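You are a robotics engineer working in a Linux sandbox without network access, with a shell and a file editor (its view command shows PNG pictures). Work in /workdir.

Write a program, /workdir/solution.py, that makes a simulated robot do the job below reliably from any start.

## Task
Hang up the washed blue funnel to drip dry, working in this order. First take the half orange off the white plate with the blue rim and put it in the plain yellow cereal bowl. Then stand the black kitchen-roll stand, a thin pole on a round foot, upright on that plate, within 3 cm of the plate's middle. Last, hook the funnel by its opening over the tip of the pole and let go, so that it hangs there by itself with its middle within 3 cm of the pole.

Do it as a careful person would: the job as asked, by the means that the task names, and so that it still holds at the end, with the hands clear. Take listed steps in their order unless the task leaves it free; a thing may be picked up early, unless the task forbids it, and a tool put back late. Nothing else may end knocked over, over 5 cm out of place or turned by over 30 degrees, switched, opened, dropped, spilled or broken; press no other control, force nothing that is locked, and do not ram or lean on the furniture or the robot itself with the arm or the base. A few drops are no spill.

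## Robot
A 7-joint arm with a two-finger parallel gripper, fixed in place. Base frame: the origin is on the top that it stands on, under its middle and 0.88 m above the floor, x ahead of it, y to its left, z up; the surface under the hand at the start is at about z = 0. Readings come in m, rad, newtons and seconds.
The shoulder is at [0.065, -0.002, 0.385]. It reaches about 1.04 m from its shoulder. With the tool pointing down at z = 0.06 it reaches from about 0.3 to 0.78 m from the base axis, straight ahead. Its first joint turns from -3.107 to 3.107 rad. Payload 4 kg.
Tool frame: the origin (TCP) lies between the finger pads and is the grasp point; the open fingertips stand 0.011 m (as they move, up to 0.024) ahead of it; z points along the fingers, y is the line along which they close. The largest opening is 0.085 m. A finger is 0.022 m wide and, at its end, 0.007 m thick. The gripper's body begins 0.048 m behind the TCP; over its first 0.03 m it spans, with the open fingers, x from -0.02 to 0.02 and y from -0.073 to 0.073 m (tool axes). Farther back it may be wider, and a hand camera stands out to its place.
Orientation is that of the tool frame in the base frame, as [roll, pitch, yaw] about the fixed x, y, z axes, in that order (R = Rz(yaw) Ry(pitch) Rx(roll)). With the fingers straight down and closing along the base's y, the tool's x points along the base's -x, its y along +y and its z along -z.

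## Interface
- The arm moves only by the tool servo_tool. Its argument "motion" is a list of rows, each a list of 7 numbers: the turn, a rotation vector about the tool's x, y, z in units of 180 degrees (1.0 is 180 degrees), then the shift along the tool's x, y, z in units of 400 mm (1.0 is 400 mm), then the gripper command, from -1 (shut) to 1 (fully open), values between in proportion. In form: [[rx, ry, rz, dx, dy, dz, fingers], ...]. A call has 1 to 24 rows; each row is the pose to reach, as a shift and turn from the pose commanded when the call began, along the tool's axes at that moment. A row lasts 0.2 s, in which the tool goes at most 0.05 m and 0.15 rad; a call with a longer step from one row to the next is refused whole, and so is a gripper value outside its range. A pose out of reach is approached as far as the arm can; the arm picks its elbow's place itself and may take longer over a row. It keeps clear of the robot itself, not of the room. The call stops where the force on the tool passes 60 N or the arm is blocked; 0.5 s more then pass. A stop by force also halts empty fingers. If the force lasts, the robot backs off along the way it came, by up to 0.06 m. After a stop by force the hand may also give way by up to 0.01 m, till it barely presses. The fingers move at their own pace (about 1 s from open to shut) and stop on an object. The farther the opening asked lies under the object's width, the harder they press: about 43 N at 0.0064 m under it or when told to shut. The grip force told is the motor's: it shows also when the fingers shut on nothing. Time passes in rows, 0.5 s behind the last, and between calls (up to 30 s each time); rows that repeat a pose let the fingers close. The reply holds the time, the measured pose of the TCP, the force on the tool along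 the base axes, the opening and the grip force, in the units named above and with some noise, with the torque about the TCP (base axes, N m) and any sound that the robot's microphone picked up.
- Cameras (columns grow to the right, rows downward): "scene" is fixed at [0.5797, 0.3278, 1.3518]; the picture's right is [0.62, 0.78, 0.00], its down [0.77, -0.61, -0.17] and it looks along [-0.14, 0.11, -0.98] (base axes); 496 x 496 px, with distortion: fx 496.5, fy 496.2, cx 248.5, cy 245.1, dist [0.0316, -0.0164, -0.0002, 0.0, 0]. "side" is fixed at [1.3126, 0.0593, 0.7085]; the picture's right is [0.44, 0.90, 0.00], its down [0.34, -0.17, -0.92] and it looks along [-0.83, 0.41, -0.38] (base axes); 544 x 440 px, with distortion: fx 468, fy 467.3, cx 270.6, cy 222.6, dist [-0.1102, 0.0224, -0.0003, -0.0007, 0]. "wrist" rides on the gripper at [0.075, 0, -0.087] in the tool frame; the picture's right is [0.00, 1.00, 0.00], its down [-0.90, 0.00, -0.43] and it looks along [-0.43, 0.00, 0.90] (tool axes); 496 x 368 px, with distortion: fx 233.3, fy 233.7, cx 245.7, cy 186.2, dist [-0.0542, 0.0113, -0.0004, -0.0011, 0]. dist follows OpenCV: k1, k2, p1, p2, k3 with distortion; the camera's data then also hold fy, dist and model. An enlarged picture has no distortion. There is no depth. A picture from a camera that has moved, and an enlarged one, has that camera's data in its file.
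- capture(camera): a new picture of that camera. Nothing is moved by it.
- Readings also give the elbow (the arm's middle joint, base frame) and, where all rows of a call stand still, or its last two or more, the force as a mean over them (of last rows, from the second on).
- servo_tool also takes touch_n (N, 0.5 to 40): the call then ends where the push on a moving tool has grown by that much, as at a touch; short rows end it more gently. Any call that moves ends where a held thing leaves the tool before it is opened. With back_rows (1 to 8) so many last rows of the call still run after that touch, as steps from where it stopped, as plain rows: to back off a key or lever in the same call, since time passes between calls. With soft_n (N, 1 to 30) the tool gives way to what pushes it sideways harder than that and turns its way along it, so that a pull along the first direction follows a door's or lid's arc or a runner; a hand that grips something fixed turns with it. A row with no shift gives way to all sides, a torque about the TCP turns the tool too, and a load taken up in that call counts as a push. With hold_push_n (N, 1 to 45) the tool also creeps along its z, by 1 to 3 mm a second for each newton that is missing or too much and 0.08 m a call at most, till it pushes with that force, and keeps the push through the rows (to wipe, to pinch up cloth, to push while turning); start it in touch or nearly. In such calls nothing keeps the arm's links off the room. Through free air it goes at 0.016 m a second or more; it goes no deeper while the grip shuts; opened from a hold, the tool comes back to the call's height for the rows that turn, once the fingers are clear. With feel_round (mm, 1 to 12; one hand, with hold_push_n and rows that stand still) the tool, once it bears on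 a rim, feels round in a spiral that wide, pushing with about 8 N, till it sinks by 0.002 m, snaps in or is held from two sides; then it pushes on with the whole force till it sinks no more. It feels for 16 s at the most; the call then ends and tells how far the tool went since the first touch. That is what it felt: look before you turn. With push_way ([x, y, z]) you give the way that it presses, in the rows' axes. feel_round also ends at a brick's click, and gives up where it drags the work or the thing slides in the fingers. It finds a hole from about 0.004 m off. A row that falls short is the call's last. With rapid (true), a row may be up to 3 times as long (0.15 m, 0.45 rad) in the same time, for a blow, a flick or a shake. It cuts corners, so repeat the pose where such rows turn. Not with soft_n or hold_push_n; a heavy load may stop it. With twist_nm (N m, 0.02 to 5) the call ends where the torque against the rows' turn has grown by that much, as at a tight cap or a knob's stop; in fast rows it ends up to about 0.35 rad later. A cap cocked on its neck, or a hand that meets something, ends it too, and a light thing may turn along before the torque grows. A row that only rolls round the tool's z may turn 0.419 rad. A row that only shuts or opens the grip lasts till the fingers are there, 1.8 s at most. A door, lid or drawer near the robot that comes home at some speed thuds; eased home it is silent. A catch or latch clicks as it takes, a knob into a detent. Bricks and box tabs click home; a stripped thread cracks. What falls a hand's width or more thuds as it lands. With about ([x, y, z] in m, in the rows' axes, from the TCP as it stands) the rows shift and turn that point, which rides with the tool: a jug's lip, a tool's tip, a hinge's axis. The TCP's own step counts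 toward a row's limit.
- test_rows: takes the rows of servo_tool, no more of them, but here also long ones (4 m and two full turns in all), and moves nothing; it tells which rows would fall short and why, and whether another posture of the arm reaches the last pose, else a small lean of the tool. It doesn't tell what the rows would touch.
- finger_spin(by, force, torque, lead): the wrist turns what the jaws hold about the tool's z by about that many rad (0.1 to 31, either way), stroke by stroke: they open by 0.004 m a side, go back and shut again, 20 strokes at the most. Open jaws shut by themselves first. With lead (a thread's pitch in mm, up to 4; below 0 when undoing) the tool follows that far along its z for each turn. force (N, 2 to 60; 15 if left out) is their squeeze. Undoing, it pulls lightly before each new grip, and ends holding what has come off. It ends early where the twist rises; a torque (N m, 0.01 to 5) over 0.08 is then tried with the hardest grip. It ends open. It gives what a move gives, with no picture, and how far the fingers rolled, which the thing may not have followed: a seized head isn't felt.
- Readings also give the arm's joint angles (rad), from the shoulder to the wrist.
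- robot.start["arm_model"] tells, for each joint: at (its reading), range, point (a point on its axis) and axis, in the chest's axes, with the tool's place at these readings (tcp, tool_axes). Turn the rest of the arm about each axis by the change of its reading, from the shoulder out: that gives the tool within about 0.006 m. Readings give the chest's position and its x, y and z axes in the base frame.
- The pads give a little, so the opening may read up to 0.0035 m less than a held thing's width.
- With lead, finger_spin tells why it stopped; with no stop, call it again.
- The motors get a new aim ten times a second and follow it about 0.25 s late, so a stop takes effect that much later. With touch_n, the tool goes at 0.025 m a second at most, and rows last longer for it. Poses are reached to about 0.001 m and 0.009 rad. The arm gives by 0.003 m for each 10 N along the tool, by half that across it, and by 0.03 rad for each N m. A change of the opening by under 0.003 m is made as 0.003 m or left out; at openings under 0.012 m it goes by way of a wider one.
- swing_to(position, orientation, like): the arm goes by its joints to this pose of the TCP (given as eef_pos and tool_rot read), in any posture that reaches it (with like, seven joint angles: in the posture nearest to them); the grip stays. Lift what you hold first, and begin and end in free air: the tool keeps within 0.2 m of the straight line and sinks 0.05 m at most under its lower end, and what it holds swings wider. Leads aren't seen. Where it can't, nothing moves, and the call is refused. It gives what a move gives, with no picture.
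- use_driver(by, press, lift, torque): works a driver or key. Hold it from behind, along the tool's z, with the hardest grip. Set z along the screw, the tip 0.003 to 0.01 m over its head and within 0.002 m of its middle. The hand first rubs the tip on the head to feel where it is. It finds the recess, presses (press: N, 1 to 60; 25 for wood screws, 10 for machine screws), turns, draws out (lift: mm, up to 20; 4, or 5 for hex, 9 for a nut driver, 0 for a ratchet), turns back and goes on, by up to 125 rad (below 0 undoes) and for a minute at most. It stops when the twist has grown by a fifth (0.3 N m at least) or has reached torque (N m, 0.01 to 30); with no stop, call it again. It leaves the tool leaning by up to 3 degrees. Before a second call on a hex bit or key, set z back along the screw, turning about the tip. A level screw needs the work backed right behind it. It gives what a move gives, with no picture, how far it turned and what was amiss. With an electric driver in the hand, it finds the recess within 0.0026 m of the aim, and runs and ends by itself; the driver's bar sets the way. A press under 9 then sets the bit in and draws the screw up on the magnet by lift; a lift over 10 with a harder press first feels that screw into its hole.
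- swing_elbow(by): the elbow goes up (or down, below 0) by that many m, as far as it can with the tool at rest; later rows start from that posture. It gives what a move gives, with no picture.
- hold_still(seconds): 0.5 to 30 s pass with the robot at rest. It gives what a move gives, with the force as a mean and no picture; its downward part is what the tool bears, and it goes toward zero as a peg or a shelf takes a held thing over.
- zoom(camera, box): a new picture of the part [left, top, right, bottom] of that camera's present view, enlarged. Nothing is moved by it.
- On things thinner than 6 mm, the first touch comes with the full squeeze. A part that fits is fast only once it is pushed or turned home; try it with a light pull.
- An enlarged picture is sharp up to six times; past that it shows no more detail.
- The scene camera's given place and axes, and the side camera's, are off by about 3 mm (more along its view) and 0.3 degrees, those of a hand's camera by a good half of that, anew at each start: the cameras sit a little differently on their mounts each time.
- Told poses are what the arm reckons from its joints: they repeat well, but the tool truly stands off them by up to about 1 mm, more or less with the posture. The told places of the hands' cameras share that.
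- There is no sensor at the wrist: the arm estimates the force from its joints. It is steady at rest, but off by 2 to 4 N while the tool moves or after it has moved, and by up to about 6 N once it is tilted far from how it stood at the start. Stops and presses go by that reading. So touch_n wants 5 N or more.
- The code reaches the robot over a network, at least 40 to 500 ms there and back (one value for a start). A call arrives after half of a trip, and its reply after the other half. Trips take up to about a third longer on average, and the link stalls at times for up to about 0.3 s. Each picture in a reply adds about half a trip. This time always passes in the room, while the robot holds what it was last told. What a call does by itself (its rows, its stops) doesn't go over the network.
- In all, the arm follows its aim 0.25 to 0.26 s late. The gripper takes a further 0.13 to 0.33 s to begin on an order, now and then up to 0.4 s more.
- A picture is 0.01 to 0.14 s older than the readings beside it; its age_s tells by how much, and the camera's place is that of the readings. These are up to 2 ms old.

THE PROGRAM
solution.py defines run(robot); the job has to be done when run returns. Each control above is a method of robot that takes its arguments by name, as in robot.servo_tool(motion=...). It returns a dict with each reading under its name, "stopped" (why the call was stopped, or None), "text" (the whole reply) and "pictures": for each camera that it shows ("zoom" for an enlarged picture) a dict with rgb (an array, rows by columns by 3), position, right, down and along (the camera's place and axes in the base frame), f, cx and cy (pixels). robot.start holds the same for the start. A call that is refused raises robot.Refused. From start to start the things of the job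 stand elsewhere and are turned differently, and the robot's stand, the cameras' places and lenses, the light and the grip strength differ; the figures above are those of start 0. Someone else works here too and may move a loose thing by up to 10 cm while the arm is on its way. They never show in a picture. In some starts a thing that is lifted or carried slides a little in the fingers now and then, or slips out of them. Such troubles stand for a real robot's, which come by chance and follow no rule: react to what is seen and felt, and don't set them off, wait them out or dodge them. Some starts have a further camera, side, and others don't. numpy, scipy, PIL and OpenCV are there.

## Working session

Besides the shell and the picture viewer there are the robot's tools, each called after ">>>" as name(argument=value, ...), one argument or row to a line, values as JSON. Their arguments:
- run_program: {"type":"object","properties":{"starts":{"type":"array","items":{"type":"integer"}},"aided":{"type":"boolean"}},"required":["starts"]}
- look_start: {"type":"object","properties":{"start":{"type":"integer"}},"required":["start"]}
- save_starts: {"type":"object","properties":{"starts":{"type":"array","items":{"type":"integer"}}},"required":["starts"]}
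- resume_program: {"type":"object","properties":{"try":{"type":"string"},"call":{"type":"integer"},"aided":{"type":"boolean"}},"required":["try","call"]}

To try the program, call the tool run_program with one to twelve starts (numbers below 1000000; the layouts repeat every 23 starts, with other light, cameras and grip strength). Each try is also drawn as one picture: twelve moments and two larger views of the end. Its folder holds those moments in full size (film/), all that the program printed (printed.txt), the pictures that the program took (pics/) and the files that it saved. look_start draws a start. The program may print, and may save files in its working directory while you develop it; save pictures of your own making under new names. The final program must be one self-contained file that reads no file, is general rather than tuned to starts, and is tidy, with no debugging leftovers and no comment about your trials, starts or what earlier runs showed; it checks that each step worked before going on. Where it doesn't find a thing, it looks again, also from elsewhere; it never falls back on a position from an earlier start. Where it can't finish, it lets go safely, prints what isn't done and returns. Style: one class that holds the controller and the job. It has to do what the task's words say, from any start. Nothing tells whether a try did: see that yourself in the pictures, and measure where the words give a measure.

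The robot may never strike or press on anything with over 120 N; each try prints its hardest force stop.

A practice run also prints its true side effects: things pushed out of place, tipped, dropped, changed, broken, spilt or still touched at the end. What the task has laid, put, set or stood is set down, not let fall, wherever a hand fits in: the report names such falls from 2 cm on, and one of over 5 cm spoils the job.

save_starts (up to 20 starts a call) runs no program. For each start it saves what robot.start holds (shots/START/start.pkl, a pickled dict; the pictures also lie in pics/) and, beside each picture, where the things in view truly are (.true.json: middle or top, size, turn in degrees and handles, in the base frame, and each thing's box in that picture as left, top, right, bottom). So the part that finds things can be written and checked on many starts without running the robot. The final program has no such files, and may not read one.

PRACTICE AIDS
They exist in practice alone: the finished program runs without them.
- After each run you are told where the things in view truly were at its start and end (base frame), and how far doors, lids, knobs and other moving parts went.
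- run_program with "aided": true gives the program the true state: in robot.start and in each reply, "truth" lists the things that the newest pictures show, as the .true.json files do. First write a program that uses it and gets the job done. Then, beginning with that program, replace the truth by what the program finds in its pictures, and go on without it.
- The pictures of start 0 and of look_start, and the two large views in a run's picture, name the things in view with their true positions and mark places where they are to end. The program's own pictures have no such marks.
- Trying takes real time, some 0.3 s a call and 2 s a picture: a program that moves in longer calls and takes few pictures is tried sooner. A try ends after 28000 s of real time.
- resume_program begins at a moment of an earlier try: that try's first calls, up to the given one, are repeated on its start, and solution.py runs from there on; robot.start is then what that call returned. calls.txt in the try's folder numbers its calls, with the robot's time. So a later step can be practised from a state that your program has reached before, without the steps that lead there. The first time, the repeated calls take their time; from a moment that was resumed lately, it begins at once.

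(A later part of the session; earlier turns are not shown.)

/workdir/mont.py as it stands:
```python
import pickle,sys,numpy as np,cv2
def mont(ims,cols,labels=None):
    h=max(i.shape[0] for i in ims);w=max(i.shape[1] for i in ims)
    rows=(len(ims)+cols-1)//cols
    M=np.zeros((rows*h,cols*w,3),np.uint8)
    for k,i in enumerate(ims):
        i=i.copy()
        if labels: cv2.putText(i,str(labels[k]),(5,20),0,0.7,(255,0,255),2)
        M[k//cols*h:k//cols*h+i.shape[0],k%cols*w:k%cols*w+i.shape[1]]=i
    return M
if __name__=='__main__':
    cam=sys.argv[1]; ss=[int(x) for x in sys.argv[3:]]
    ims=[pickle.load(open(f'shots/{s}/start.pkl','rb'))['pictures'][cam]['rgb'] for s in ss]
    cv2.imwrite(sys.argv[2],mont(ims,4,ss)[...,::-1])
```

View /workdir/tmp/a.png

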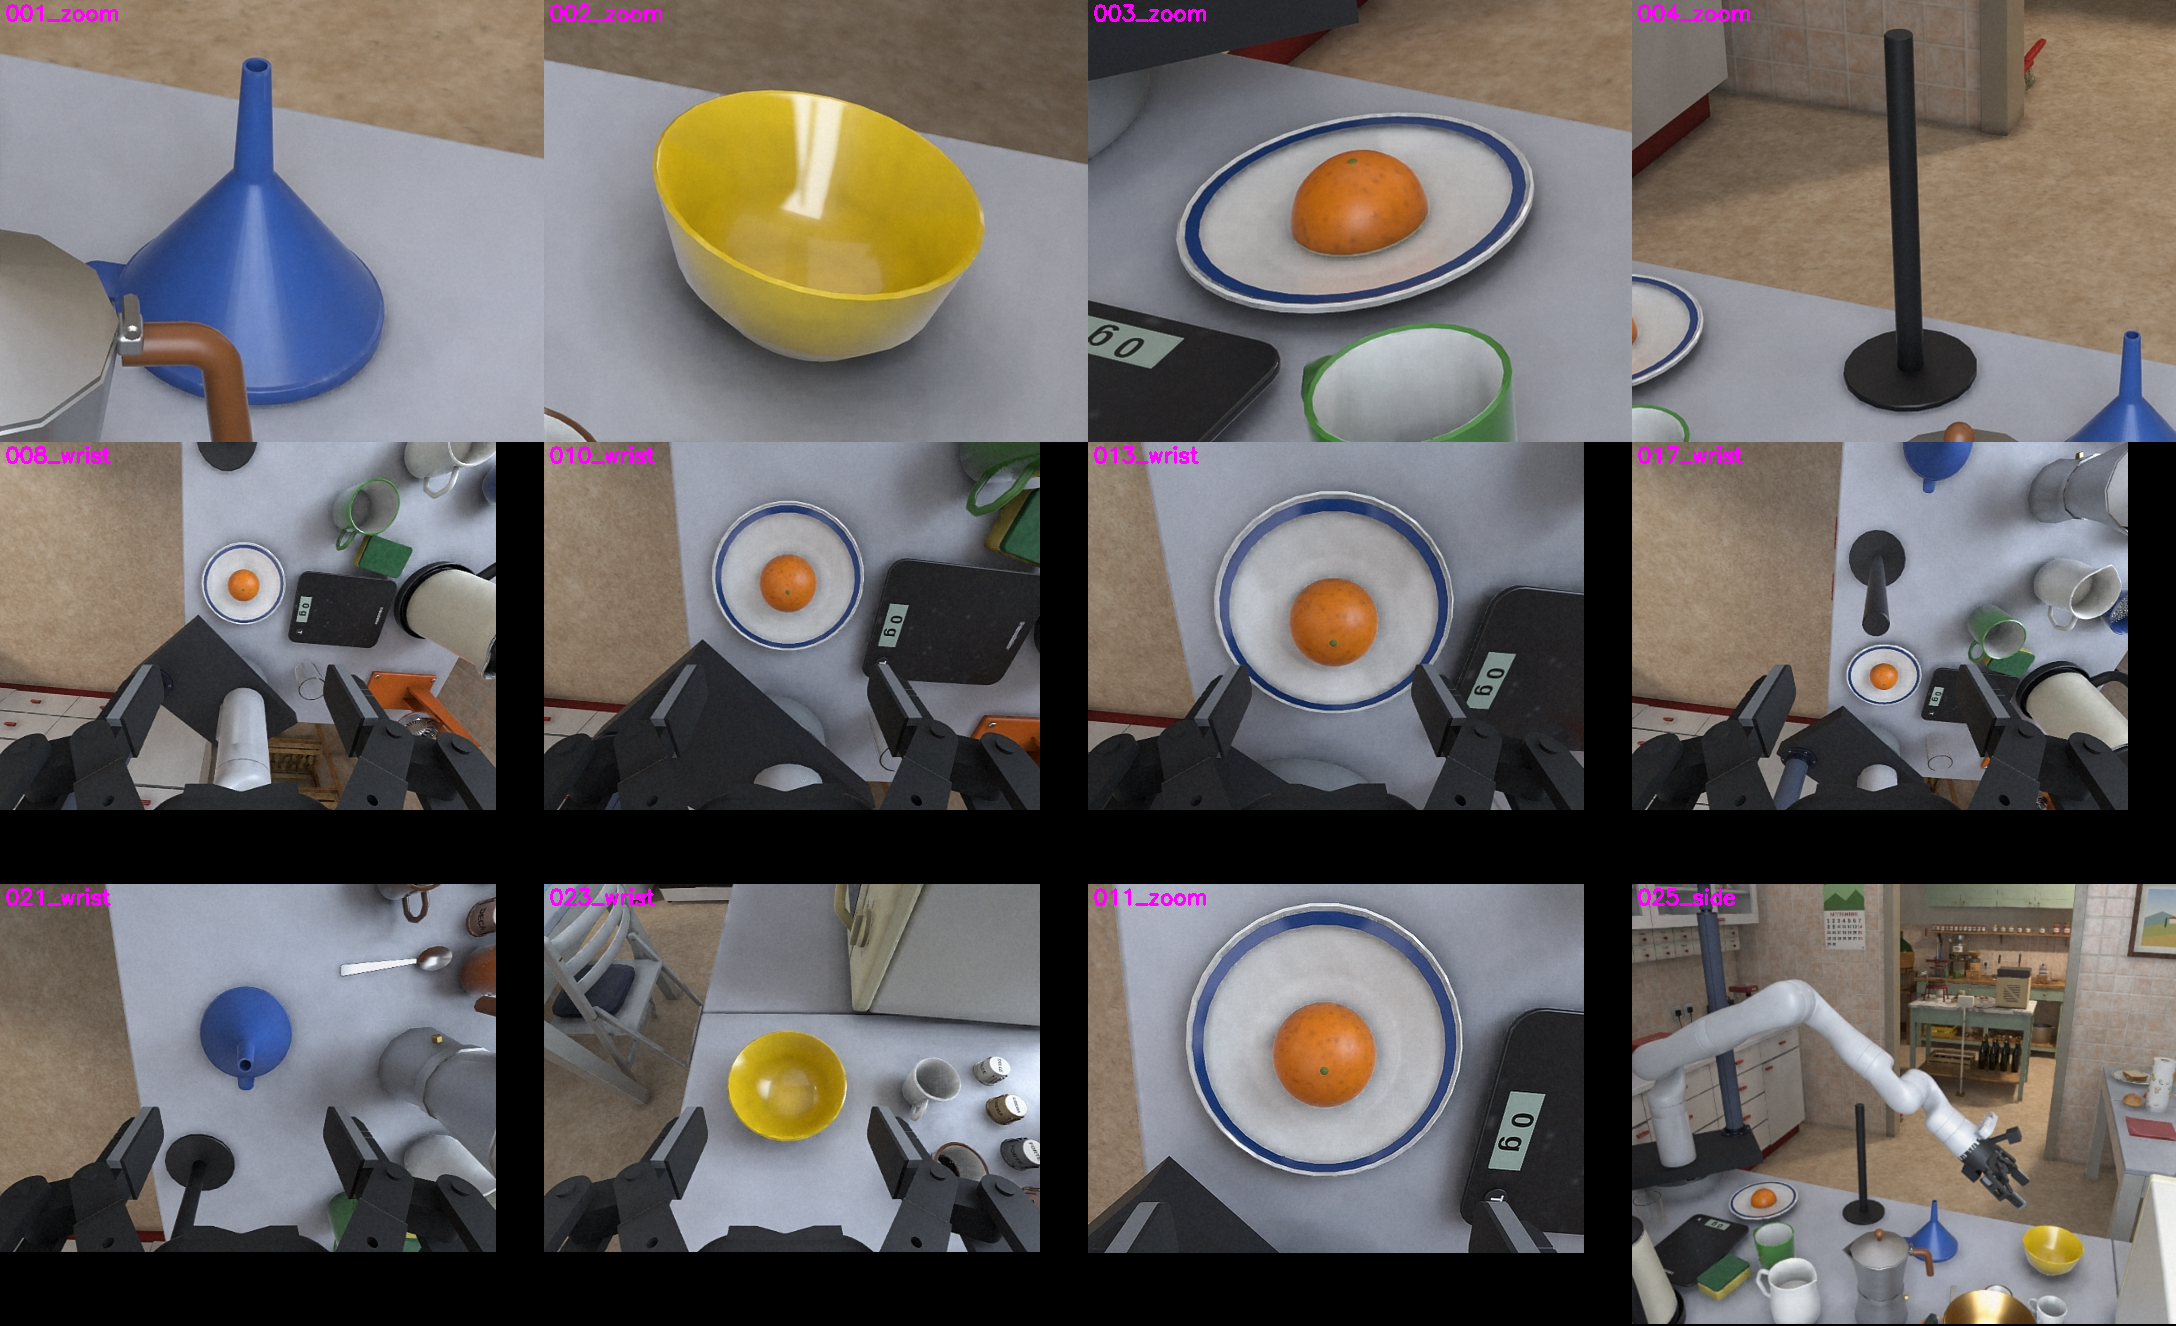

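```bash
cd /workdir; cat > kin.py <<'E'
import numpy as np, pickle, cv2
from scipy.spatial.transform import Rotation as Rot
def rotv(v): return Rot.from_rotvec(v).as_matrix()
class Arm:
    def __init__(s,st):
        m=st['arm_model']; s.c=np.array(st['chest position'])
        s.at=np.array(m['at']); s.pt=np.array(m['point'])+s.c; s.ax=np.array(m['axis']); s.ax/=np.linalg.norm(s.ax,axis=1)[:,None]
        s.tcp=np.array(m['tcp'])+s.c; s.R=np.array(m['tool_axes']).T; s.rng=np.array(m['range'])
    def fk(s,q):
        R=np.eye(3);t=np.zeros(3);P=[];A=[]
        for i in range(7):
            P.append(R@s.pt[i]+t);A.append(R@s.ax[i])
            Ri=rotv(s.ax[i]*(q[i]-s.at[i])); t=t+R@(s.pt[i]-Ri@s.pt[i]); R=R@Ri
        return R@s.tcp+t,R@s.R,np.array(P),np.array(A)
def project(pic,X):
    X=np.asarray(X,float); d=X-pic['position']
    z=d@pic['along']; x=d@pic['right']/z; y=d@pic['down']/z
    if 'dist' in pic:
        k1,k2,p1,p2,k3=pic['dist']; r2=x*x+y*y; g=1+k1*r2+k2*r2**2+k3*r2**3
        x,y=x*g+2*p1*x*y+p2*(r2+2*x*x),y*g+p1*(r2+2*y*y)+2*p2*x*y
    return np.stack([pic['cx']+pic['f']*x,pic['cy']+pic.get('fy',pic['f'])*y],-1)
E
python3 - <<'E'
from kin import *
st=pickle.load(open('shots/0/start.pkl','rb')); A=Arm(st)
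log=pickle.load(open('runs/003_start0/log.pkl','rb'))
for n,r in log:
    p,R,P,Ax=A.fk(r['joint angles']); print(n,np.round(p-r['eef_pos'],4), np.round(Rot.from_matrix(R.T@Rot.from_euler('xyz',r['tool_rot']).as_matrix()).as_rotvec(),4))
p,R,P,Ax=A.fk(np.zeros(7)); print(np.round(P,4),np.round(Ax,3),p,R)
print(log[-1][1].keys())
ims=[]
def draw(pic,A,q,sc=3):
    im=cv2.resize(pic['rgb'],None,fx=sc,fy=sc,interpolation=cv2.INTER_CUBIC)
    p,R,P,Ax=A.fk(q)
    for a,b,ra,rb in [(P[1],P[3],.05,.05),(P[3],P[5],.05,.04),(P[5],P[6],.04,.04),(P[3]-Ax[3]*.025,P[3]+Ax[3]*.025,.05,.05),(P[5]-Ax[5]*.02,P[5]+Ax[5]*.02,.04,.04)]:
        for t in np.linspace(0,1,6):
            c=a+(b-a)*t; uv=project(pic,c); rr=(ra+(rb-ra)*t)*pic['f']/((c-pic['position'])@pic['along'])
            cv2.circle(im,tuple(int(x) for x in (uv+.5)*sc),int(rr*sc),(255,0,0),1)
    return im
r=log[-1][1]; a=draw(r['pictures']['side'],A,r['joint angles'],2)
r=log[-2][1]; b=draw(r['pictures']['scene'],A,r['joint angles'],2)
from mont import mont
cv2.imwrite('tmp/a.png',mont([a[150:700,:1000],b[300:850]],2)[...,::-1])
E
```

```text
Traceback (most recent call last):
  File "<stdin>", line 5, in <module>
KeyError: 'joint angles'
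```

View /workdir/tmp/a.png

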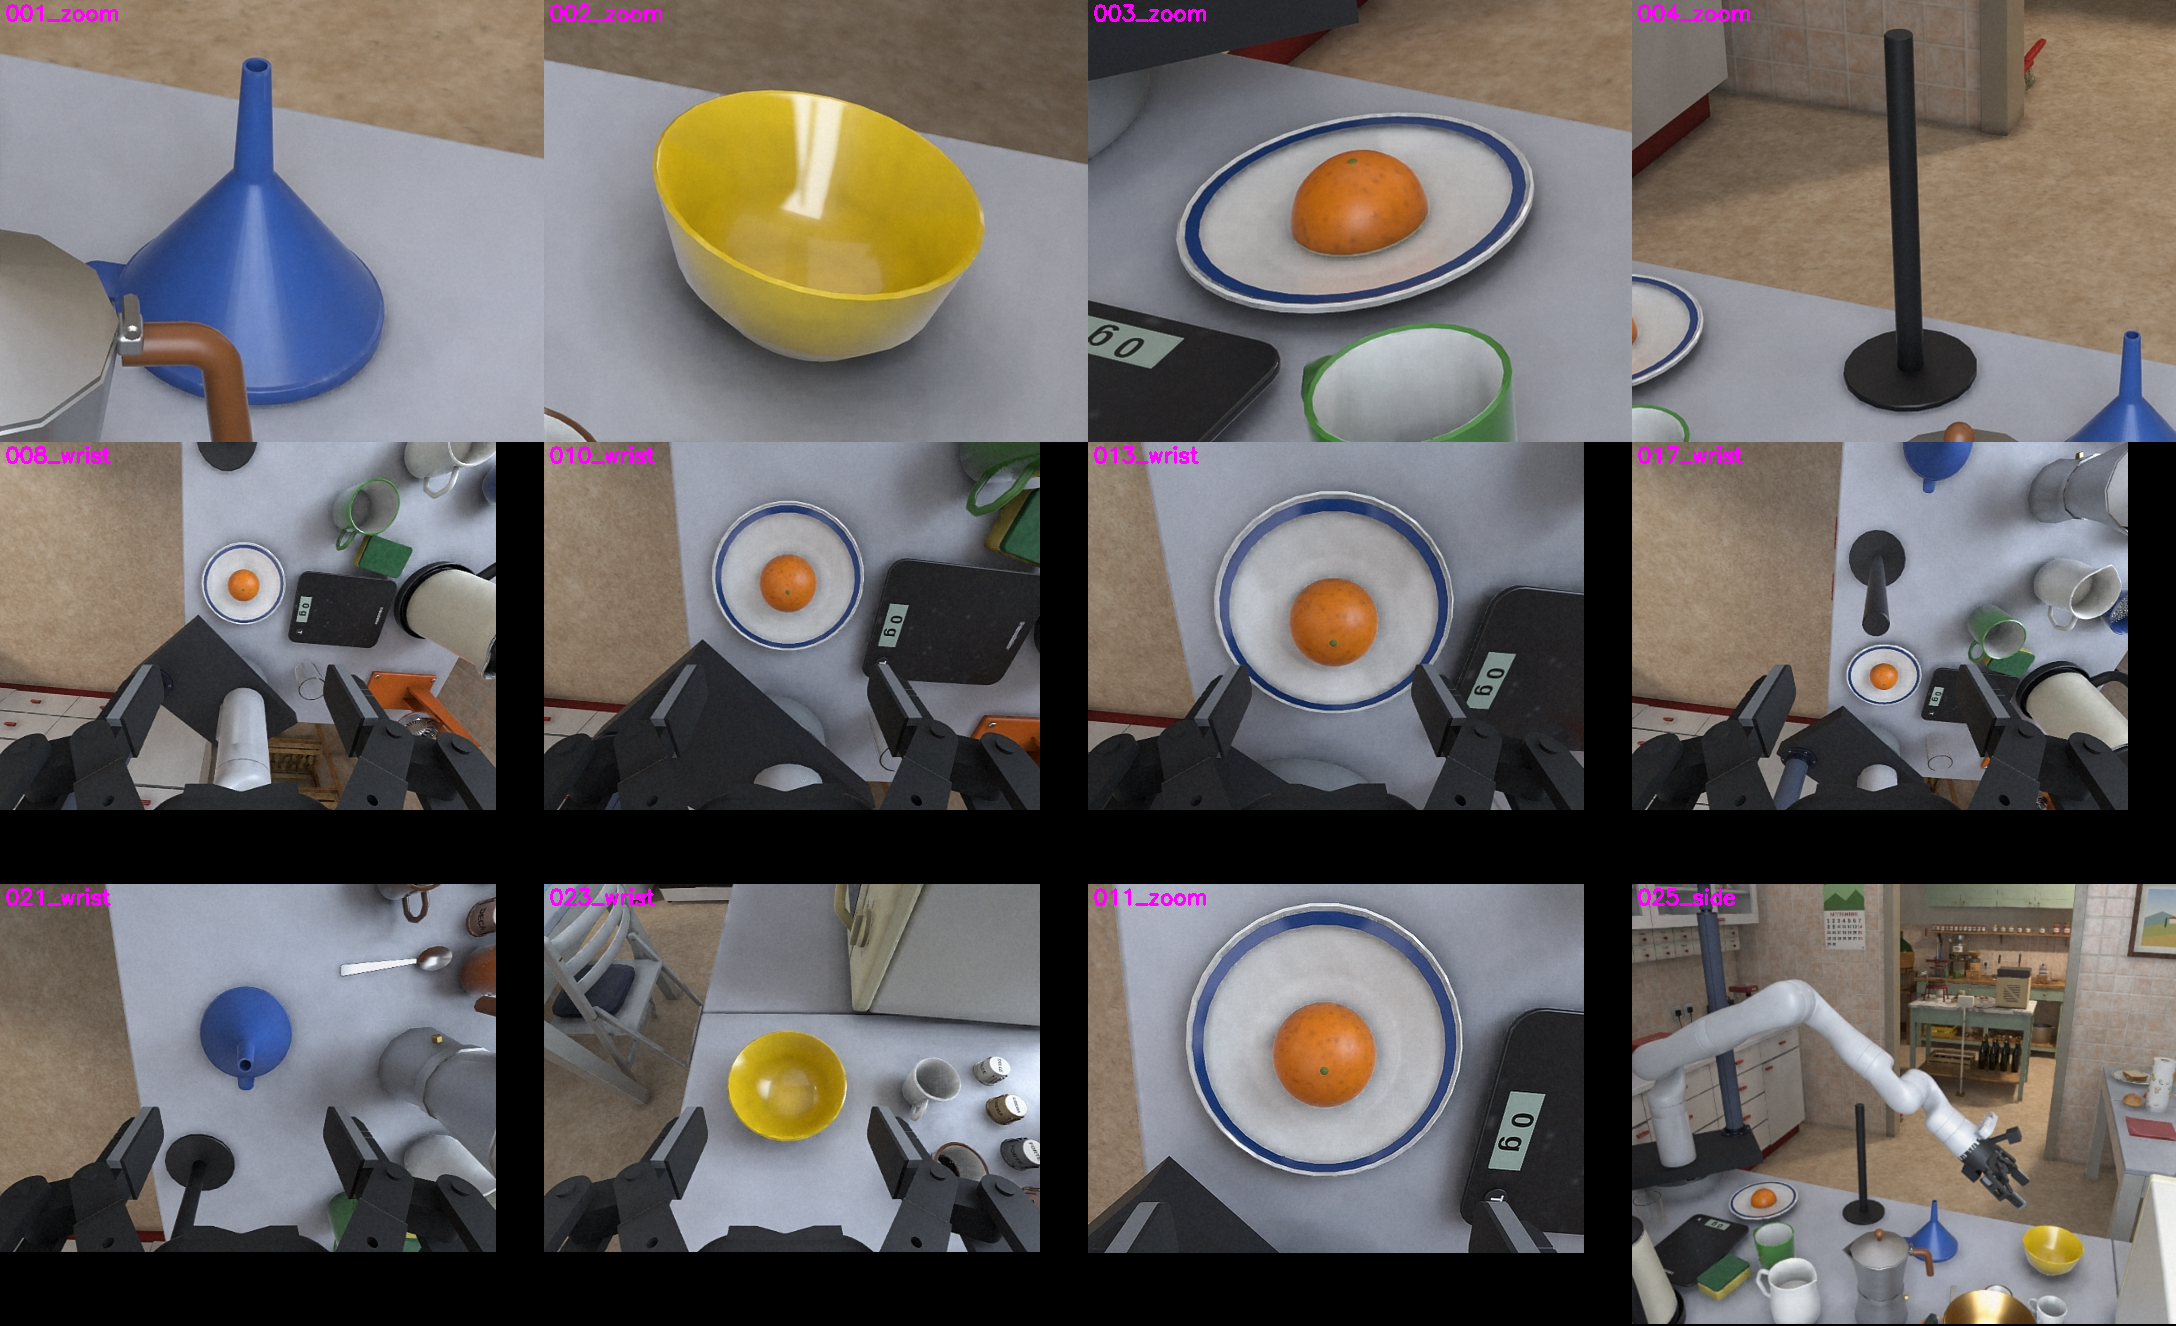

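```bash
cd /workdir; cat > t1.py <<'E'
from kin import *
import re
st=pickle.load(open('shots/0/start.pkl','rb')); A=Arm(st)
log=pickle.load(open('runs/003_start0/log.pkl','rb'))
print(log[-1][1].keys(), log[-1][1]['text'])
txt=open('runs/003_start0/printed.txt').read()
Q=[eval(x) for x in re.findall(r'joint angles: (\[.*\])',txt)];Pp=[eval(x) for x in re.findall(r'eef_pos: (\[.*\])',txt)];Rr=[eval(x) for x in re.findall(r'tool_rot: (\[.*\])',txt)]
for q,pp,rr in zip(Q,Pp,Rr):
    p,R,P,Ax=A.fk(q); print(np.round(p-pp,4), np.round(Rot.from_matrix(R.T@Rot.from_euler('xyz',rr).as_matrix()).as_rotvec(),4))
p,R,P,Ax=A.fk(np.zeros(7)); print(np.round(P,4),np.round(Ax,3),p,R)
def draw(pic,A,q,sc=3):
    im=cv2.resize(pic['rgb'],None,fx=sc,fy=sc,interpolation=cv2.INTER_CUBIC)
    p,R,P,Ax=A.fk(q)
    for a,b,ra,rb in [(P[1],P[3],.05,.05),(P[3],P[5],.05,.04),(P[5],P[6],.04,.04),(P[3]-Ax[3]*.025,P[3]+Ax[3]*.025,.05,.05),(P[5]-Ax[5]*.02,P[5]+Ax[5]*.02,.04,.04)]:
        for t in np.linspace(0,1,6):
            c=a+(b-a)*t; uv=project(pic,c); rr=(ra+(rb-ra)*t)*pic['f']/((c-pic['position'])@pic['along'])
            cv2.circle(im,tuple(int(x) for x in (uv+.5)*sc),int(rr*sc),(255,0,0),1)
    return im
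r=log[-1][1]; a=draw(r['pictures']['side'],A,Q[-1],2)
r=log[-2][1]; b=draw(r['pictures']['scene'],A,Q[-1],2)
from mont import mont
cv2.imwrite('tmp/a.png',mont([a[150:700,:900],b[300:800,:900]],2)[...,::-1])
E
python3 t1.py
```

```text
dict_keys(['stopped', 'text', 'taken', 'truth', 'pictures']) taken
[0.0002 0.     0.0001] [ 0.0012  0.0003 -0.0006]
[ 0.0003 -0.      0.0005] [-0.0003 -0.0016  0.0015]
[-0.0006 -0.0002  0.0001] [0.0002 0.0007 0.0025]
[0.0005 0.0001 0.0004] [ 0.0014 -0.0019 -0.0002]
[0.0002 0.0001 0.0006] [-0.0002 -0.0009 -0.0007]
[-0.0001 -0.0003 -0.    ] [-0.      0.001  -0.0008]
[-0.0003  0.0004 -0.0009] [-0.0004  0.001   0.0009]
[-0.0001  0.0005  0.0006] [-0.0002 -0.0016  0.0011]
[-0.0004  0.0012  0.0018] [-0.0004 -0.0032 -0.0005]
[[ 6.0000e-02  0.0000e+00  2.5660e-01]
 [ 6.0000e-02 -5.4000e-03  3.8490e-01]
 [ 6.0000e-02 -1.1800e-02  5.9540e-01]
 [ 6.0000e-02 -5.3000e-03  8.0570e-01]
 [ 6.0000e-02  1.0000e-03  1.0142e+00]
 [ 6.0000e-02  1.2000e-03  1.1201e+00]
 [ 6.0000e-02  1.3000e-03  1.2876e+00]] [[ 0.  0.  1.]
 [-0.  1.  0.]
 [ 0. -0. -1.]
 [-0.  1.  0.]
 [-0.  0. -1.]
 [-0.  1.  0.]
 [ 0.  0. -1.]] [5.99361072e-02 1.29230854e-03 1.42955113e+00] [[-1.00000001e+00 -4.01479745e-05 -2.82722078e-05]
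 [ 4.01493387e-05 -1.00000000e+00 -4.82378431e-05]
 [-2.82702713e-05 -4.82489781e-05  1.00000000e+00]]
```

View /workdir/tmp/a.png

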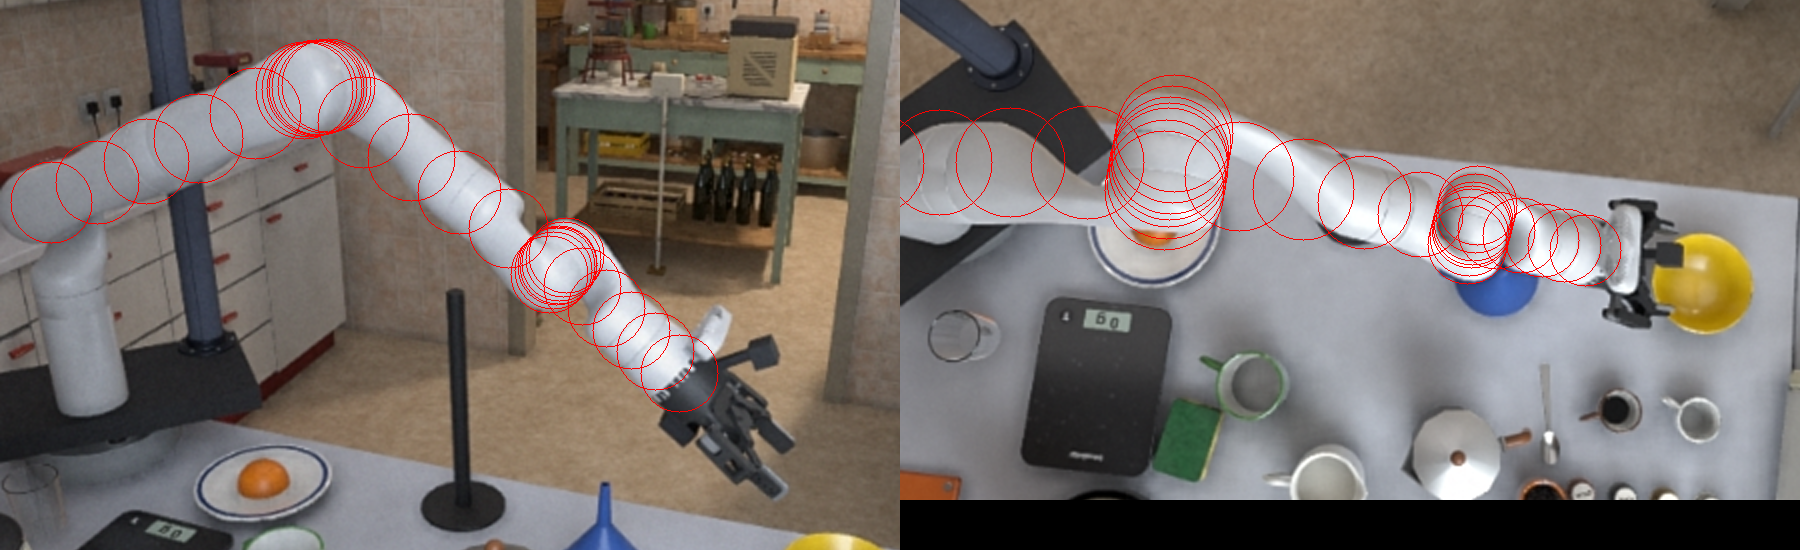

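```bash
cd /workdir; cat > base.txt <<'E'
import numpy as np, pickle, time
from scipy.spatial.transform import Rotation as Rot
def project(pic,X):
    X=np.asarray(X,float); d=X-pic['position']
    z=d@pic['along']; x=d@pic['right']/z; y=d@pic['down']/z
    if 'dist' in pic:
        k1,k2,p1,p2,k3=pic['dist']; r2=x*x+y*y; g=1+k1*r2+k2*r2**2+k3*r2**3
        x,y=x*g+2*p1*x*y+p2*(r2+2*x*x),y*g+p1*(r2+2*y*y)+2*p2*x*y
    return np.stack([pic['cx']+pic['f']*x,pic['cy']+pic.get('fy',pic['f'])*y],-1)
def ori(az,tilt):
    return Rot.from_euler('z',az).as_matrix()@Rot.from_euler('y',-tilt).as_matrix()@np.diag([1,-1,-1.])
def azof(p): return np.arctan2(p[1],p[0]-0.06)
class X:
    def __init__(s,robot):
        s.robot=robot; s.r=robot.start; s.st=robot.start; s.log=[]; s.g=1; s.T={t['name']:t for t in robot.start.get('truth',[])}
    def pose(s): return np.array(s.r['eef_pos']),Rot.from_euler('xyz',s.r['tool_rot']).as_matrix()
    def move(s,p,R=None,w=None,step=0.045,hold=0,**kw):
        if w is not None: s.g=w/0.085*2-1
        p0,R0=s.pose()
        if R is None: R=R0
        if p is None: p=p0
        d=R0.T@(np.array(p)-p0); v=Rot.from_matrix(R0.T@R).as_rotvec()
        n=int(max(np.linalg.norm(d)/step,np.linalg.norm(v)/(step*3)))+1
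        if n+hold>24:
            s.move(p0+R0@d/2,R0@Rot.from_rotvec(v/2).as_matrix(),step=step,**kw); return s.move(p,R,step=step,hold=hold,**kw)
        rows=[list(v*min(k,n)/n/np.pi)+list(d*min(k,n)/n/0.4)+[s.g] for k in range(1,n+1+hold)]
        r=s.r=s.robot.servo_tool(motion=[[float(x) for x in row] for row in rows],**kw)
        print('%.1f'%r['time'],np.round(p,4),r['eef_pos'],'F',r['contact_force'],'w',r['grip_width'],r['gripper_force'],'q',r['joint angles'],r['stopped'] or '',{k:v for k,v in r.items() if k not in s.st and 'allow' not in k})
        return r
    def snap(s,name,cam='wrist',at=None,size=None):
        if at is None: r=s.robot.capture(camera=cam)
        else:
            pic=s.st['pictures'][cam]; uv=project(pic,at); h=size/2*pic['f']/((np.array(at)-pic['position'])@pic['along'])
            H,W=pic['rgb'].shape[:2]
            r=s.robot.zoom(camera=cam,box=[int(max(0,uv[0]-h)),int(max(0,uv[1]-h)),int(min(W,uv[0]+h)),int(min(H,uv[1]+h))])
        s.log.append((name,list(r['pictures'].values())[0],{k:v for k,v in s.r.items() if k!='pictures'},r.get('truth')))
        s.T.update({t['name']:t for t in r.get('truth',[])})
        return r
    def c(s,n): return np.array(s.T[n]['centre'])
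    def show(s,*ns):
        for n in ns: print('   ',s.T[n])
    def save(s): pickle.dump(s.log,open('log.pkl','wb'))
E
cat base.txt > solution.py; cat >> solution.py <<'E'
def run(robot):
    x=X(robot)
    for n,sz in [('funnel',.16),('bowl',.15),('side plate',.19),('roll stand',.33)]: x.snap(n,'side',x.c(n),sz)
    s=x.c('roll stand'); x.snap('foot','side',[s[0],s[1],0.01],.14)
    cam=x.st['pictures']['side']['position']
    print(cam)
    p=np.array([0.45,0.55,0.5]); a=np.arctan2(*(cam-p)[1::-1])
    p0,R0=x.pose()
    r=robot.swing_to(position=[0.35,0.3,0.5],orientation=[float(v) for v in Rot.from_matrix(ori(0.8,0)).as_euler('xyz')],like=[0.8,0.2,0,1.4,0,1.5,0]); x.r=r; print(r['text'])
    x.move([p[0],p[1],cam[2]-0.08],ori(a,0),w=0.07,hold=3); p=x.pose()[0]
    x.snap('hand_x','side',p+[0,0,.08],.24)
    x.move(p,ori(a-np.pi/2,0)); x.snap('hand_y','side',p+[0,0,.08],.26)
    x.snap('w70')
    x.move(p,w=0.022,hold=4); x.snap('w22')
    x.save()
E
```

```text
(no output)
```

>>> run_program(
  starts=[7],
  aided=true,
)

```text
start 7: the program ran to its end; ended at 22 s after 13 calls; force stops 0; side effects: none; picture: runs/004_start7/film.png
truly, at the start (base frame, m): orange half middle [0.219, 0.191, 0.025], turned -135.0 degrees; bowl middle [0.705, 0.728, 0.031], turned 111.0 degrees; roll stand middle [0.382, 0.377, 0.15], turned -73.0 degrees; side plate middle [0.219, 0.191, 0.008], turned -135.0 degrees; funnel middle [0.559, 0.502, 0.063], turned -135.0 degrees; kettle lid middle [0.537, -0.116, 0.215], turned to -0.0 degrees (shut 0.0, open 82.0); citrus press lever middle [0.41, -0.367, 0.305], turned to 112.0 degrees (shut 0.0, open 112.0)
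truly, at the end (base frame, m): orange half middle [0.219, 0.191, 0.025], turned -135.0 degrees; bowl middle [0.705, 0.728, 0.031], turned 111.0 degrees; roll stand middle [0.382, 0.377, 0.15], turned -73.0 degrees; side plate middle [0.219, 0.191, 0.008], turned -135.0 degrees; funnel middle [0.559, 0.502, 0.063], turned -135.0 degrees
truly, parts that move: kettle lid turns from 0 (shut) to 82 (open) degrees: -0 at the start, -0 to -0 on the way, -0 at the end; citrus press lever turns from 0 (shut) to 112 (open) degrees: 112 at the start, 112 to 112 on the way, 112 at the end
[-0.5084  1.3443  0.594 ]
time: 11.0
eef_pos: [0.3499, 0.2998, 0.4999]
tool_rot: [-3.14, -0.004, 0.801]
contact_force: [0.1, -1.8, -1.0]
ft_torque: [0.24, -0.13, -0.02]
grip_width: 0.0851
gripper_force: 0.1
joint angles: [0.904, 0.243, 0.147, 1.279, -0.037, 1.62, 0.037]
elbow: [0.1269, 0.077, 0.7931]
chest position: [0.0001, -0.0, 0.385]
chest axes: [[1.0, 0.0, 0.0], [0.0, 1.0, 0.0], [0.0, 0.0, 1.0]]
13.8 [0.45  0.55  0.514] [0.4163, 0.4663, 0.5077] F [-0.9, -0.3, -0.6] w 0.0704 0.1 q [0.908, 0.831, -0.052, 0.25, 0.042, 2.065, 0.983]  {'out of reach, approached as far as the arm can': 'row 9 (row 9: joint 6 at its end (1 is at the shoulder); short by 0.008 m and 0.035 rad)'}
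17.1 [0.4163 0.4663 0.5077] [0.4163, 0.4665, 0.5072] F [-0.4, -1.2, -1.1] w 0.0704 0.0 q [0.923, 0.817, 0.04, 0.279, -0.03, 2.044, -0.035]  {}
21.1 [0.4163 0.4663 0.5077] [0.4163, 0.466, 0.5082] F [-0.1, -0.6, 0.5] w 0.0224 0.0 q [0.923, 0.812, 0.04, 0.286, -0.028, 2.04, -0.033]  {'mean force': [-0.15, -0.61, 0.55]}
```

```bash
cd /workdir; cat > t2.py <<'E'
from kin import *
from mont import mont
log={n:(p,r,t) for n,p,r,t in pickle.load(open('runs/004_start7/log.pkl','rb'))}
def plane(pic,o,ex,ey,xr,yr,mm=3):
    xs=np.arange(xr[0],xr[1],1e-3/mm); ys=np.arange(yr[1],yr[0],-1e-3/mm)
    G=o+xs[None,:,None]*ex+ys[:,None,None]*ey
    uv=project(pic,G).astype(np.float32)
    im=cv2.remap(pic['rgb'],uv[...,0],uv[...,1],cv2.INTER_CUBIC)
    im=(255*(im/255.)**.6).astype(np.uint8); ov=im.copy()
    for x in np.arange(np.ceil(xr[0]*100),xr[1]*100):
        c=int((x/100-xr[0])*1000*mm); cv2.line(ov,(c,0),(c,len(ys)),(255,0,0) if x%5==0 else (0,255,255),1)
        if x%2==0: cv2.putText(im,str(int(x)),(c,12),0,.4,(255,255,255)); cv2.putText(ov,str(int(x)),(c,12),0,.4,(255,255,255))
    for y in np.arange(np.ceil(yr[0]*100),yr[1]*100):
        c=int((yr[1]-y/100)*1000*mm); cv2.line(ov,(0,c),(len(xs),c),(255,0,0) if y%5==0 else (0,255,255),1)
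        if y%2==0: cv2.putText(im,str(int(y)),(0,c),0,.4,(255,255,255)); cv2.putText(ov,str(int(y)),(0,c),0,.4,(255,255,255))
    return cv2.addWeighted(im,.7,ov,.3,0)
if __name__=='__main__':
  ims=[]
  for n,k in [('hand_x',1),('hand_y',0)]:
    p,r,t=log[n]; R=Rot.from_euler('xyz',r['tool_rot']).as_matrix()
    ims.append(plane(p,np.array(r['eef_pos']),R[:,k],-R[:,2],(-.11,.11),(-.03,.19)))
  T={t['name']:t for t in log['funnel'][2]}
  for n,o in [('funnel',[.566,.509,0]),('bowl',[.705,.728,0]),('side plate',[.219,.191,0]),('foot',[.382,.377,0])]:
    p=log[n][0]; o=np.array(o); d=o-p['position']; ex=np.cross(d,[0,0,1]); ex/=np.linalg.norm(ex); print(np.degrees(np.arcsin(d[2]/np.linalg.norm(d))))
    ims.append(plane(p,o,ex,np.array([0,0,1.]),(-.0825,.0825),(-.03,.135),4))
  cv2.imwrite('tmp/a.png',mont(ims,3)[...,::-1])
E
python3 t2.py
```

```text
-23.58003580847515
-23.579447176246738
-23.539591295191567
-24.313841438601127
```

View /workdir/tmp/a.png

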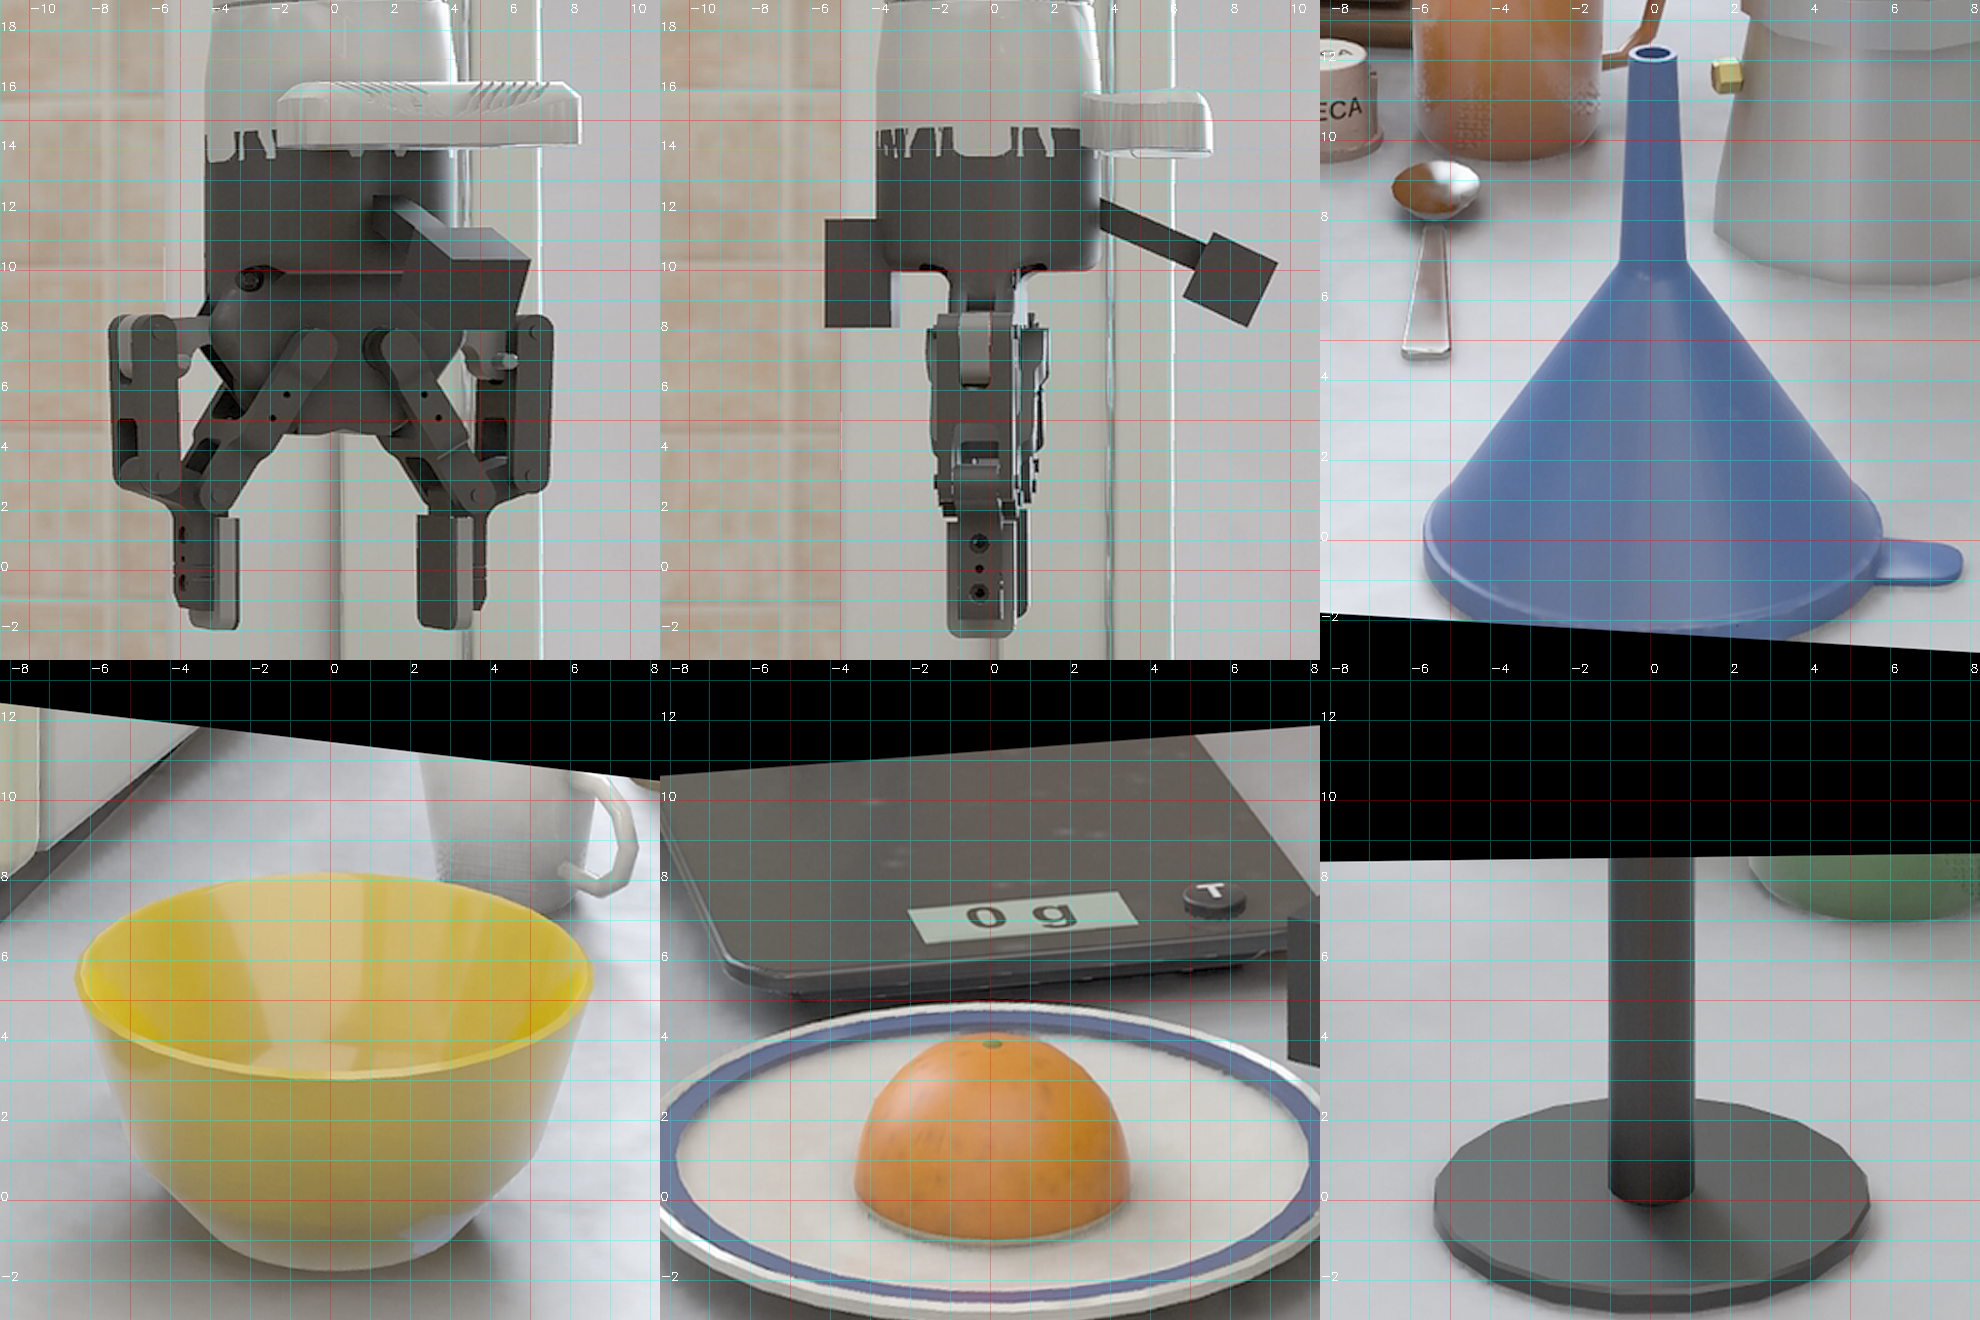

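```bash
cd /workdir; cat > t3.py <<'E'
import numpy as np
def hand(w):
    e=np.sqrt(.0575**2-(.037-(.085-w)/2)**2)-.044; h=w/2; P=[]
    prof=[(h+.007,.011+e,.011),(h+.008,.005+e,.011),(h+.014,.004+e,.008),(h+.014,-.024+e,.011),(h+.02,-.030+e,.014),(h+.031,-.033+e,.014),(h+.034,-.04+e,.014),(h+.034,-.09,.014)]
    prof2=[(h,.011+e,.011),(h,-.026+e,.011),(h,-.032+e,.018),(.02,-.05,.018),(0,-.048,.016)]
    for pr in (prof,prof2):
      for a,b in zip(pr,pr[1:]):
        for t in np.linspace(0,1,8):
            y,z,x=np.array(a)*(1-t)+np.array(b)*t
            for sx in(-1,0,1): P.append([sx*x,y,z])
    for z in (-.083,-.1,-.12):
        for y in (0,.02): P.append([-.052,y,z])
    return np.array(P),e
prof=np.array([[0,.005],[.033,.005],[.049,.024],[.0605,.061]])
def clear(P):
    r=np.hypot(P[...,0],P[...,1]); Q=np.stack([r,P[...,2]],-1); best=np.full(r.shape,9.)
    for a,b in zip(prof,prof[1:]):
        t=np.clip((Q-a)@(b-a)/((b-a)@(b-a)),0,1); best=np.minimum(best,np.linalg.norm(Q-a-t[...,None]*(b-a),axis=-1))
    inside=(r<.0645)&(P[...,2]<np.interp(r,prof[:,0],prof[:,1]))
    return np.minimum(np.where(inside,-best,best),P[...,2]).min(-1)
H,_=hand(0.076); _,e=hand(.069)
for alpha in (0,20,35):
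  print('alpha',alpha)
  a=np.radians(alpha)
  for d in (.87,.9,.93,.95,.965,.98,1.0):
   for L in (0.7345,):
    best=None
    for beta in np.radians(np.arange(20,75,2)):
        z=np.array([np.sin(beta),0,-np.cos(beta)]); x=np.array([np.cos(beta),0,np.sin(beta)]); R=np.stack([x,np.cross(z,x),z],1)
        g=beta-a; n=np.array([np.sin(g),0,-np.cos(g)]); m=np.array([np.cos(g),0,np.sin(g)])
        C=z*(.011+e)+n*(.0015+.011*np.sin(a)*0.5)-x*.011*(alpha>0)*0.5
        th=np.linspace(0,np.pi,13); O=C+.035*(np.cos(th)[:,None]*m+np.sin(th)[:,None]*[0,1,0])
        X,Z=np.meshgrid(np.arange(-.05,.02,.002),np.arange(.02,.1,.002)); T=np.stack([X,0*X,Z],-1).reshape(-1,3)
        W=T-.3095*z; ok=np.hypot(d+W[:,0],W[:,2]-.385)<=L
        T=T[ok]
        if not len(T): continue
        ok=(clear(T[:,None]+H@R.T)>.003)&(clear(T[:,None]+O)>0.0)
        T=T[ok]
        if not len(T): continue
        k=T[:,2].argmin(); com=T[k]+C-n*.0175
        if best is None or com[2]<best[0]: best=(com[2],np.degrees(beta),T[k],com,clear(T[k]+O),(T[k]+O)[:,2].min(),np.hypot(d+T[k,0]-.3095*z[0],T[k,2]-.3095*z[2]-.385))
    if best: print(d,'fall %.3f'%(best[0]-.0255),'beta %.0f'%best[1],'tcp',best[2].round(3),'gap %.3f low %.3f L %.3f'%best[4:])
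E
python3 t3.py
python3 - <<'E'
import json,numpy as np
for s in range(23):
    T={t['name']:np.array(t['centre']) for t in json.load(open(f'/workdir/shots/{s}/pics/000_scene.true.json'))['things']}
    b=T['bowl'][:2]-[.06,0]; p=T['roll stand'][:2]-[.06,0]; u=b/np.linalg.norm(b)
    print(s,'d %.3f pole along %.3f lat %.3f'%(np.linalg.norm(b),p@u,u[0]*p[1]-u[1]*p[0]))
E
```

```text
alpha 0
0.87 fall 0.030 beta 26 tcp [-0.004 -0.     0.056] gap 0.017 low 0.024 L 0.732
0.9 fall 0.030 beta 34 tcp [-0.004 -0.     0.056] gap 0.016 low 0.021 L 0.727
0.93 fall 0.030 beta 40 tcp [-0.004 -0.     0.056] gap 0.015 low 0.020 L 0.733
0.95 fall 0.032 beta 46 tcp [-0.004 -0.     0.058] gap 0.015 low 0.020 L 0.732
0.965 fall 0.034 beta 50 tcp [-0.006 -0.     0.06 ] gap 0.017 low 0.022 L 0.733
0.98 fall 0.038 beta 54 tcp [-0.01  -0.     0.064] gap 0.020 low 0.025 L 0.733
1.0 fall 0.042 beta 60 tcp [-0.016 -0.     0.068] gap 0.022 low 0.029 L 0.734
alpha 20
0.87 fall 0.027 beta 26 tcp [-0.004 -0.     0.056] gap 0.015 low 0.032 L 0.732
0.9 fall 0.027 beta 34 tcp [-0.004 -0.     0.056] gap 0.015 low 0.027 L 0.727
0.93 fall 0.027 beta 40 tcp [-0.004 -0.     0.056] gap 0.015 low 0.025 L 0.733
0.95 fall 0.030 beta 46 tcp [-0.004 -0.     0.058] gap 0.018 low 0.024 L 0.732
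0.965 fall 0.032 beta 50 tcp [-0.006 -0.     0.06 ] gap 0.018 low 0.025 L 0.733
0.98 fall 0.036 beta 54 tcp [-0.01  -0.     0.064] gap 0.019 low 0.027 L 0.733
1.0 fall 0.040 beta 60 tcp [-0.016 -0.     0.068] gap 0.019 low 0.030 L 0.734
alpha 35
0.87 fall 0.026 beta 26 tcp [-0.004 -0.     0.056] gap 0.016 low 0.029 L 0.732
0.9 fall 0.026 beta 34 tcp [-0.004 -0.     0.056] gap 0.016 low 0.034 L 0.727
0.93 fall 0.027 beta 40 tcp [-0.004 -0.     0.056] gap 0.015 low 0.032 L 0.733
0.95 fall 0.030 beta 46 tcp [-0.004 -0.     0.058] gap 0.015 low 0.031 L 0.732
0.965 fall 0.032 beta 50 tcp [-0.006 -0.     0.06 ] gap 0.018 low 0.032 L 0.733
0.98 fall 0.036 beta 54 tcp [-0.01  -0.     0.064] gap 0.019 low 0.034 L 0.733
1.0 fall 0.041 beta 60 tcp [-0.016 -0.     0.068] gap 0.018 low 0.036 L 0.734
0 d 0.979 pole along 0.515 lat 0.066
1 d 0.940 pole along 0.453 lat -0.016
2 d 0.974 pole along 0.447 lat 0.066
3 d 0.911 pole along 0.426 lat -0.064
4 d 0.965 pole along 0.527 lat -0.056
5 d 0.967 pole along 0.541 lat 0.083
6 d 0.941 pole along 0.424 lat 0.022
7 d 0.973 pole along 0.496 lat 0.009
8 d 0.894 pole along 0.559 lat -0.027
9 d 0.969 pole along 0.541 lat 0.046
10 d 0.938 pole along 0.501 lat 0.032
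11 d 0.894 pole along 0.439 lat 0.026
12 d 0.959 pole along 0.527 lat 0.004
13 d 0.943 pole along 0.448 lat 0.037
14 d 0.936 pole along 0.555 lat 0.048
15 d 0.974 pole along 0.477 lat 0.093
16 d 0.960 pole along 0.556 lat -0.039
17 d 0.974 pole along 0.523 lat 0.045
18 d 0.870 pole along 0.442 lat -0.083
19 d 0.911 pole along 0.512 lat 0.014
20 d 0.880 pole along 0.436 lat 0.099
21 d 0.952 pole along 0.523 lat -0.001
22 d 0.966 pole along 0.420 lat -0.000
```

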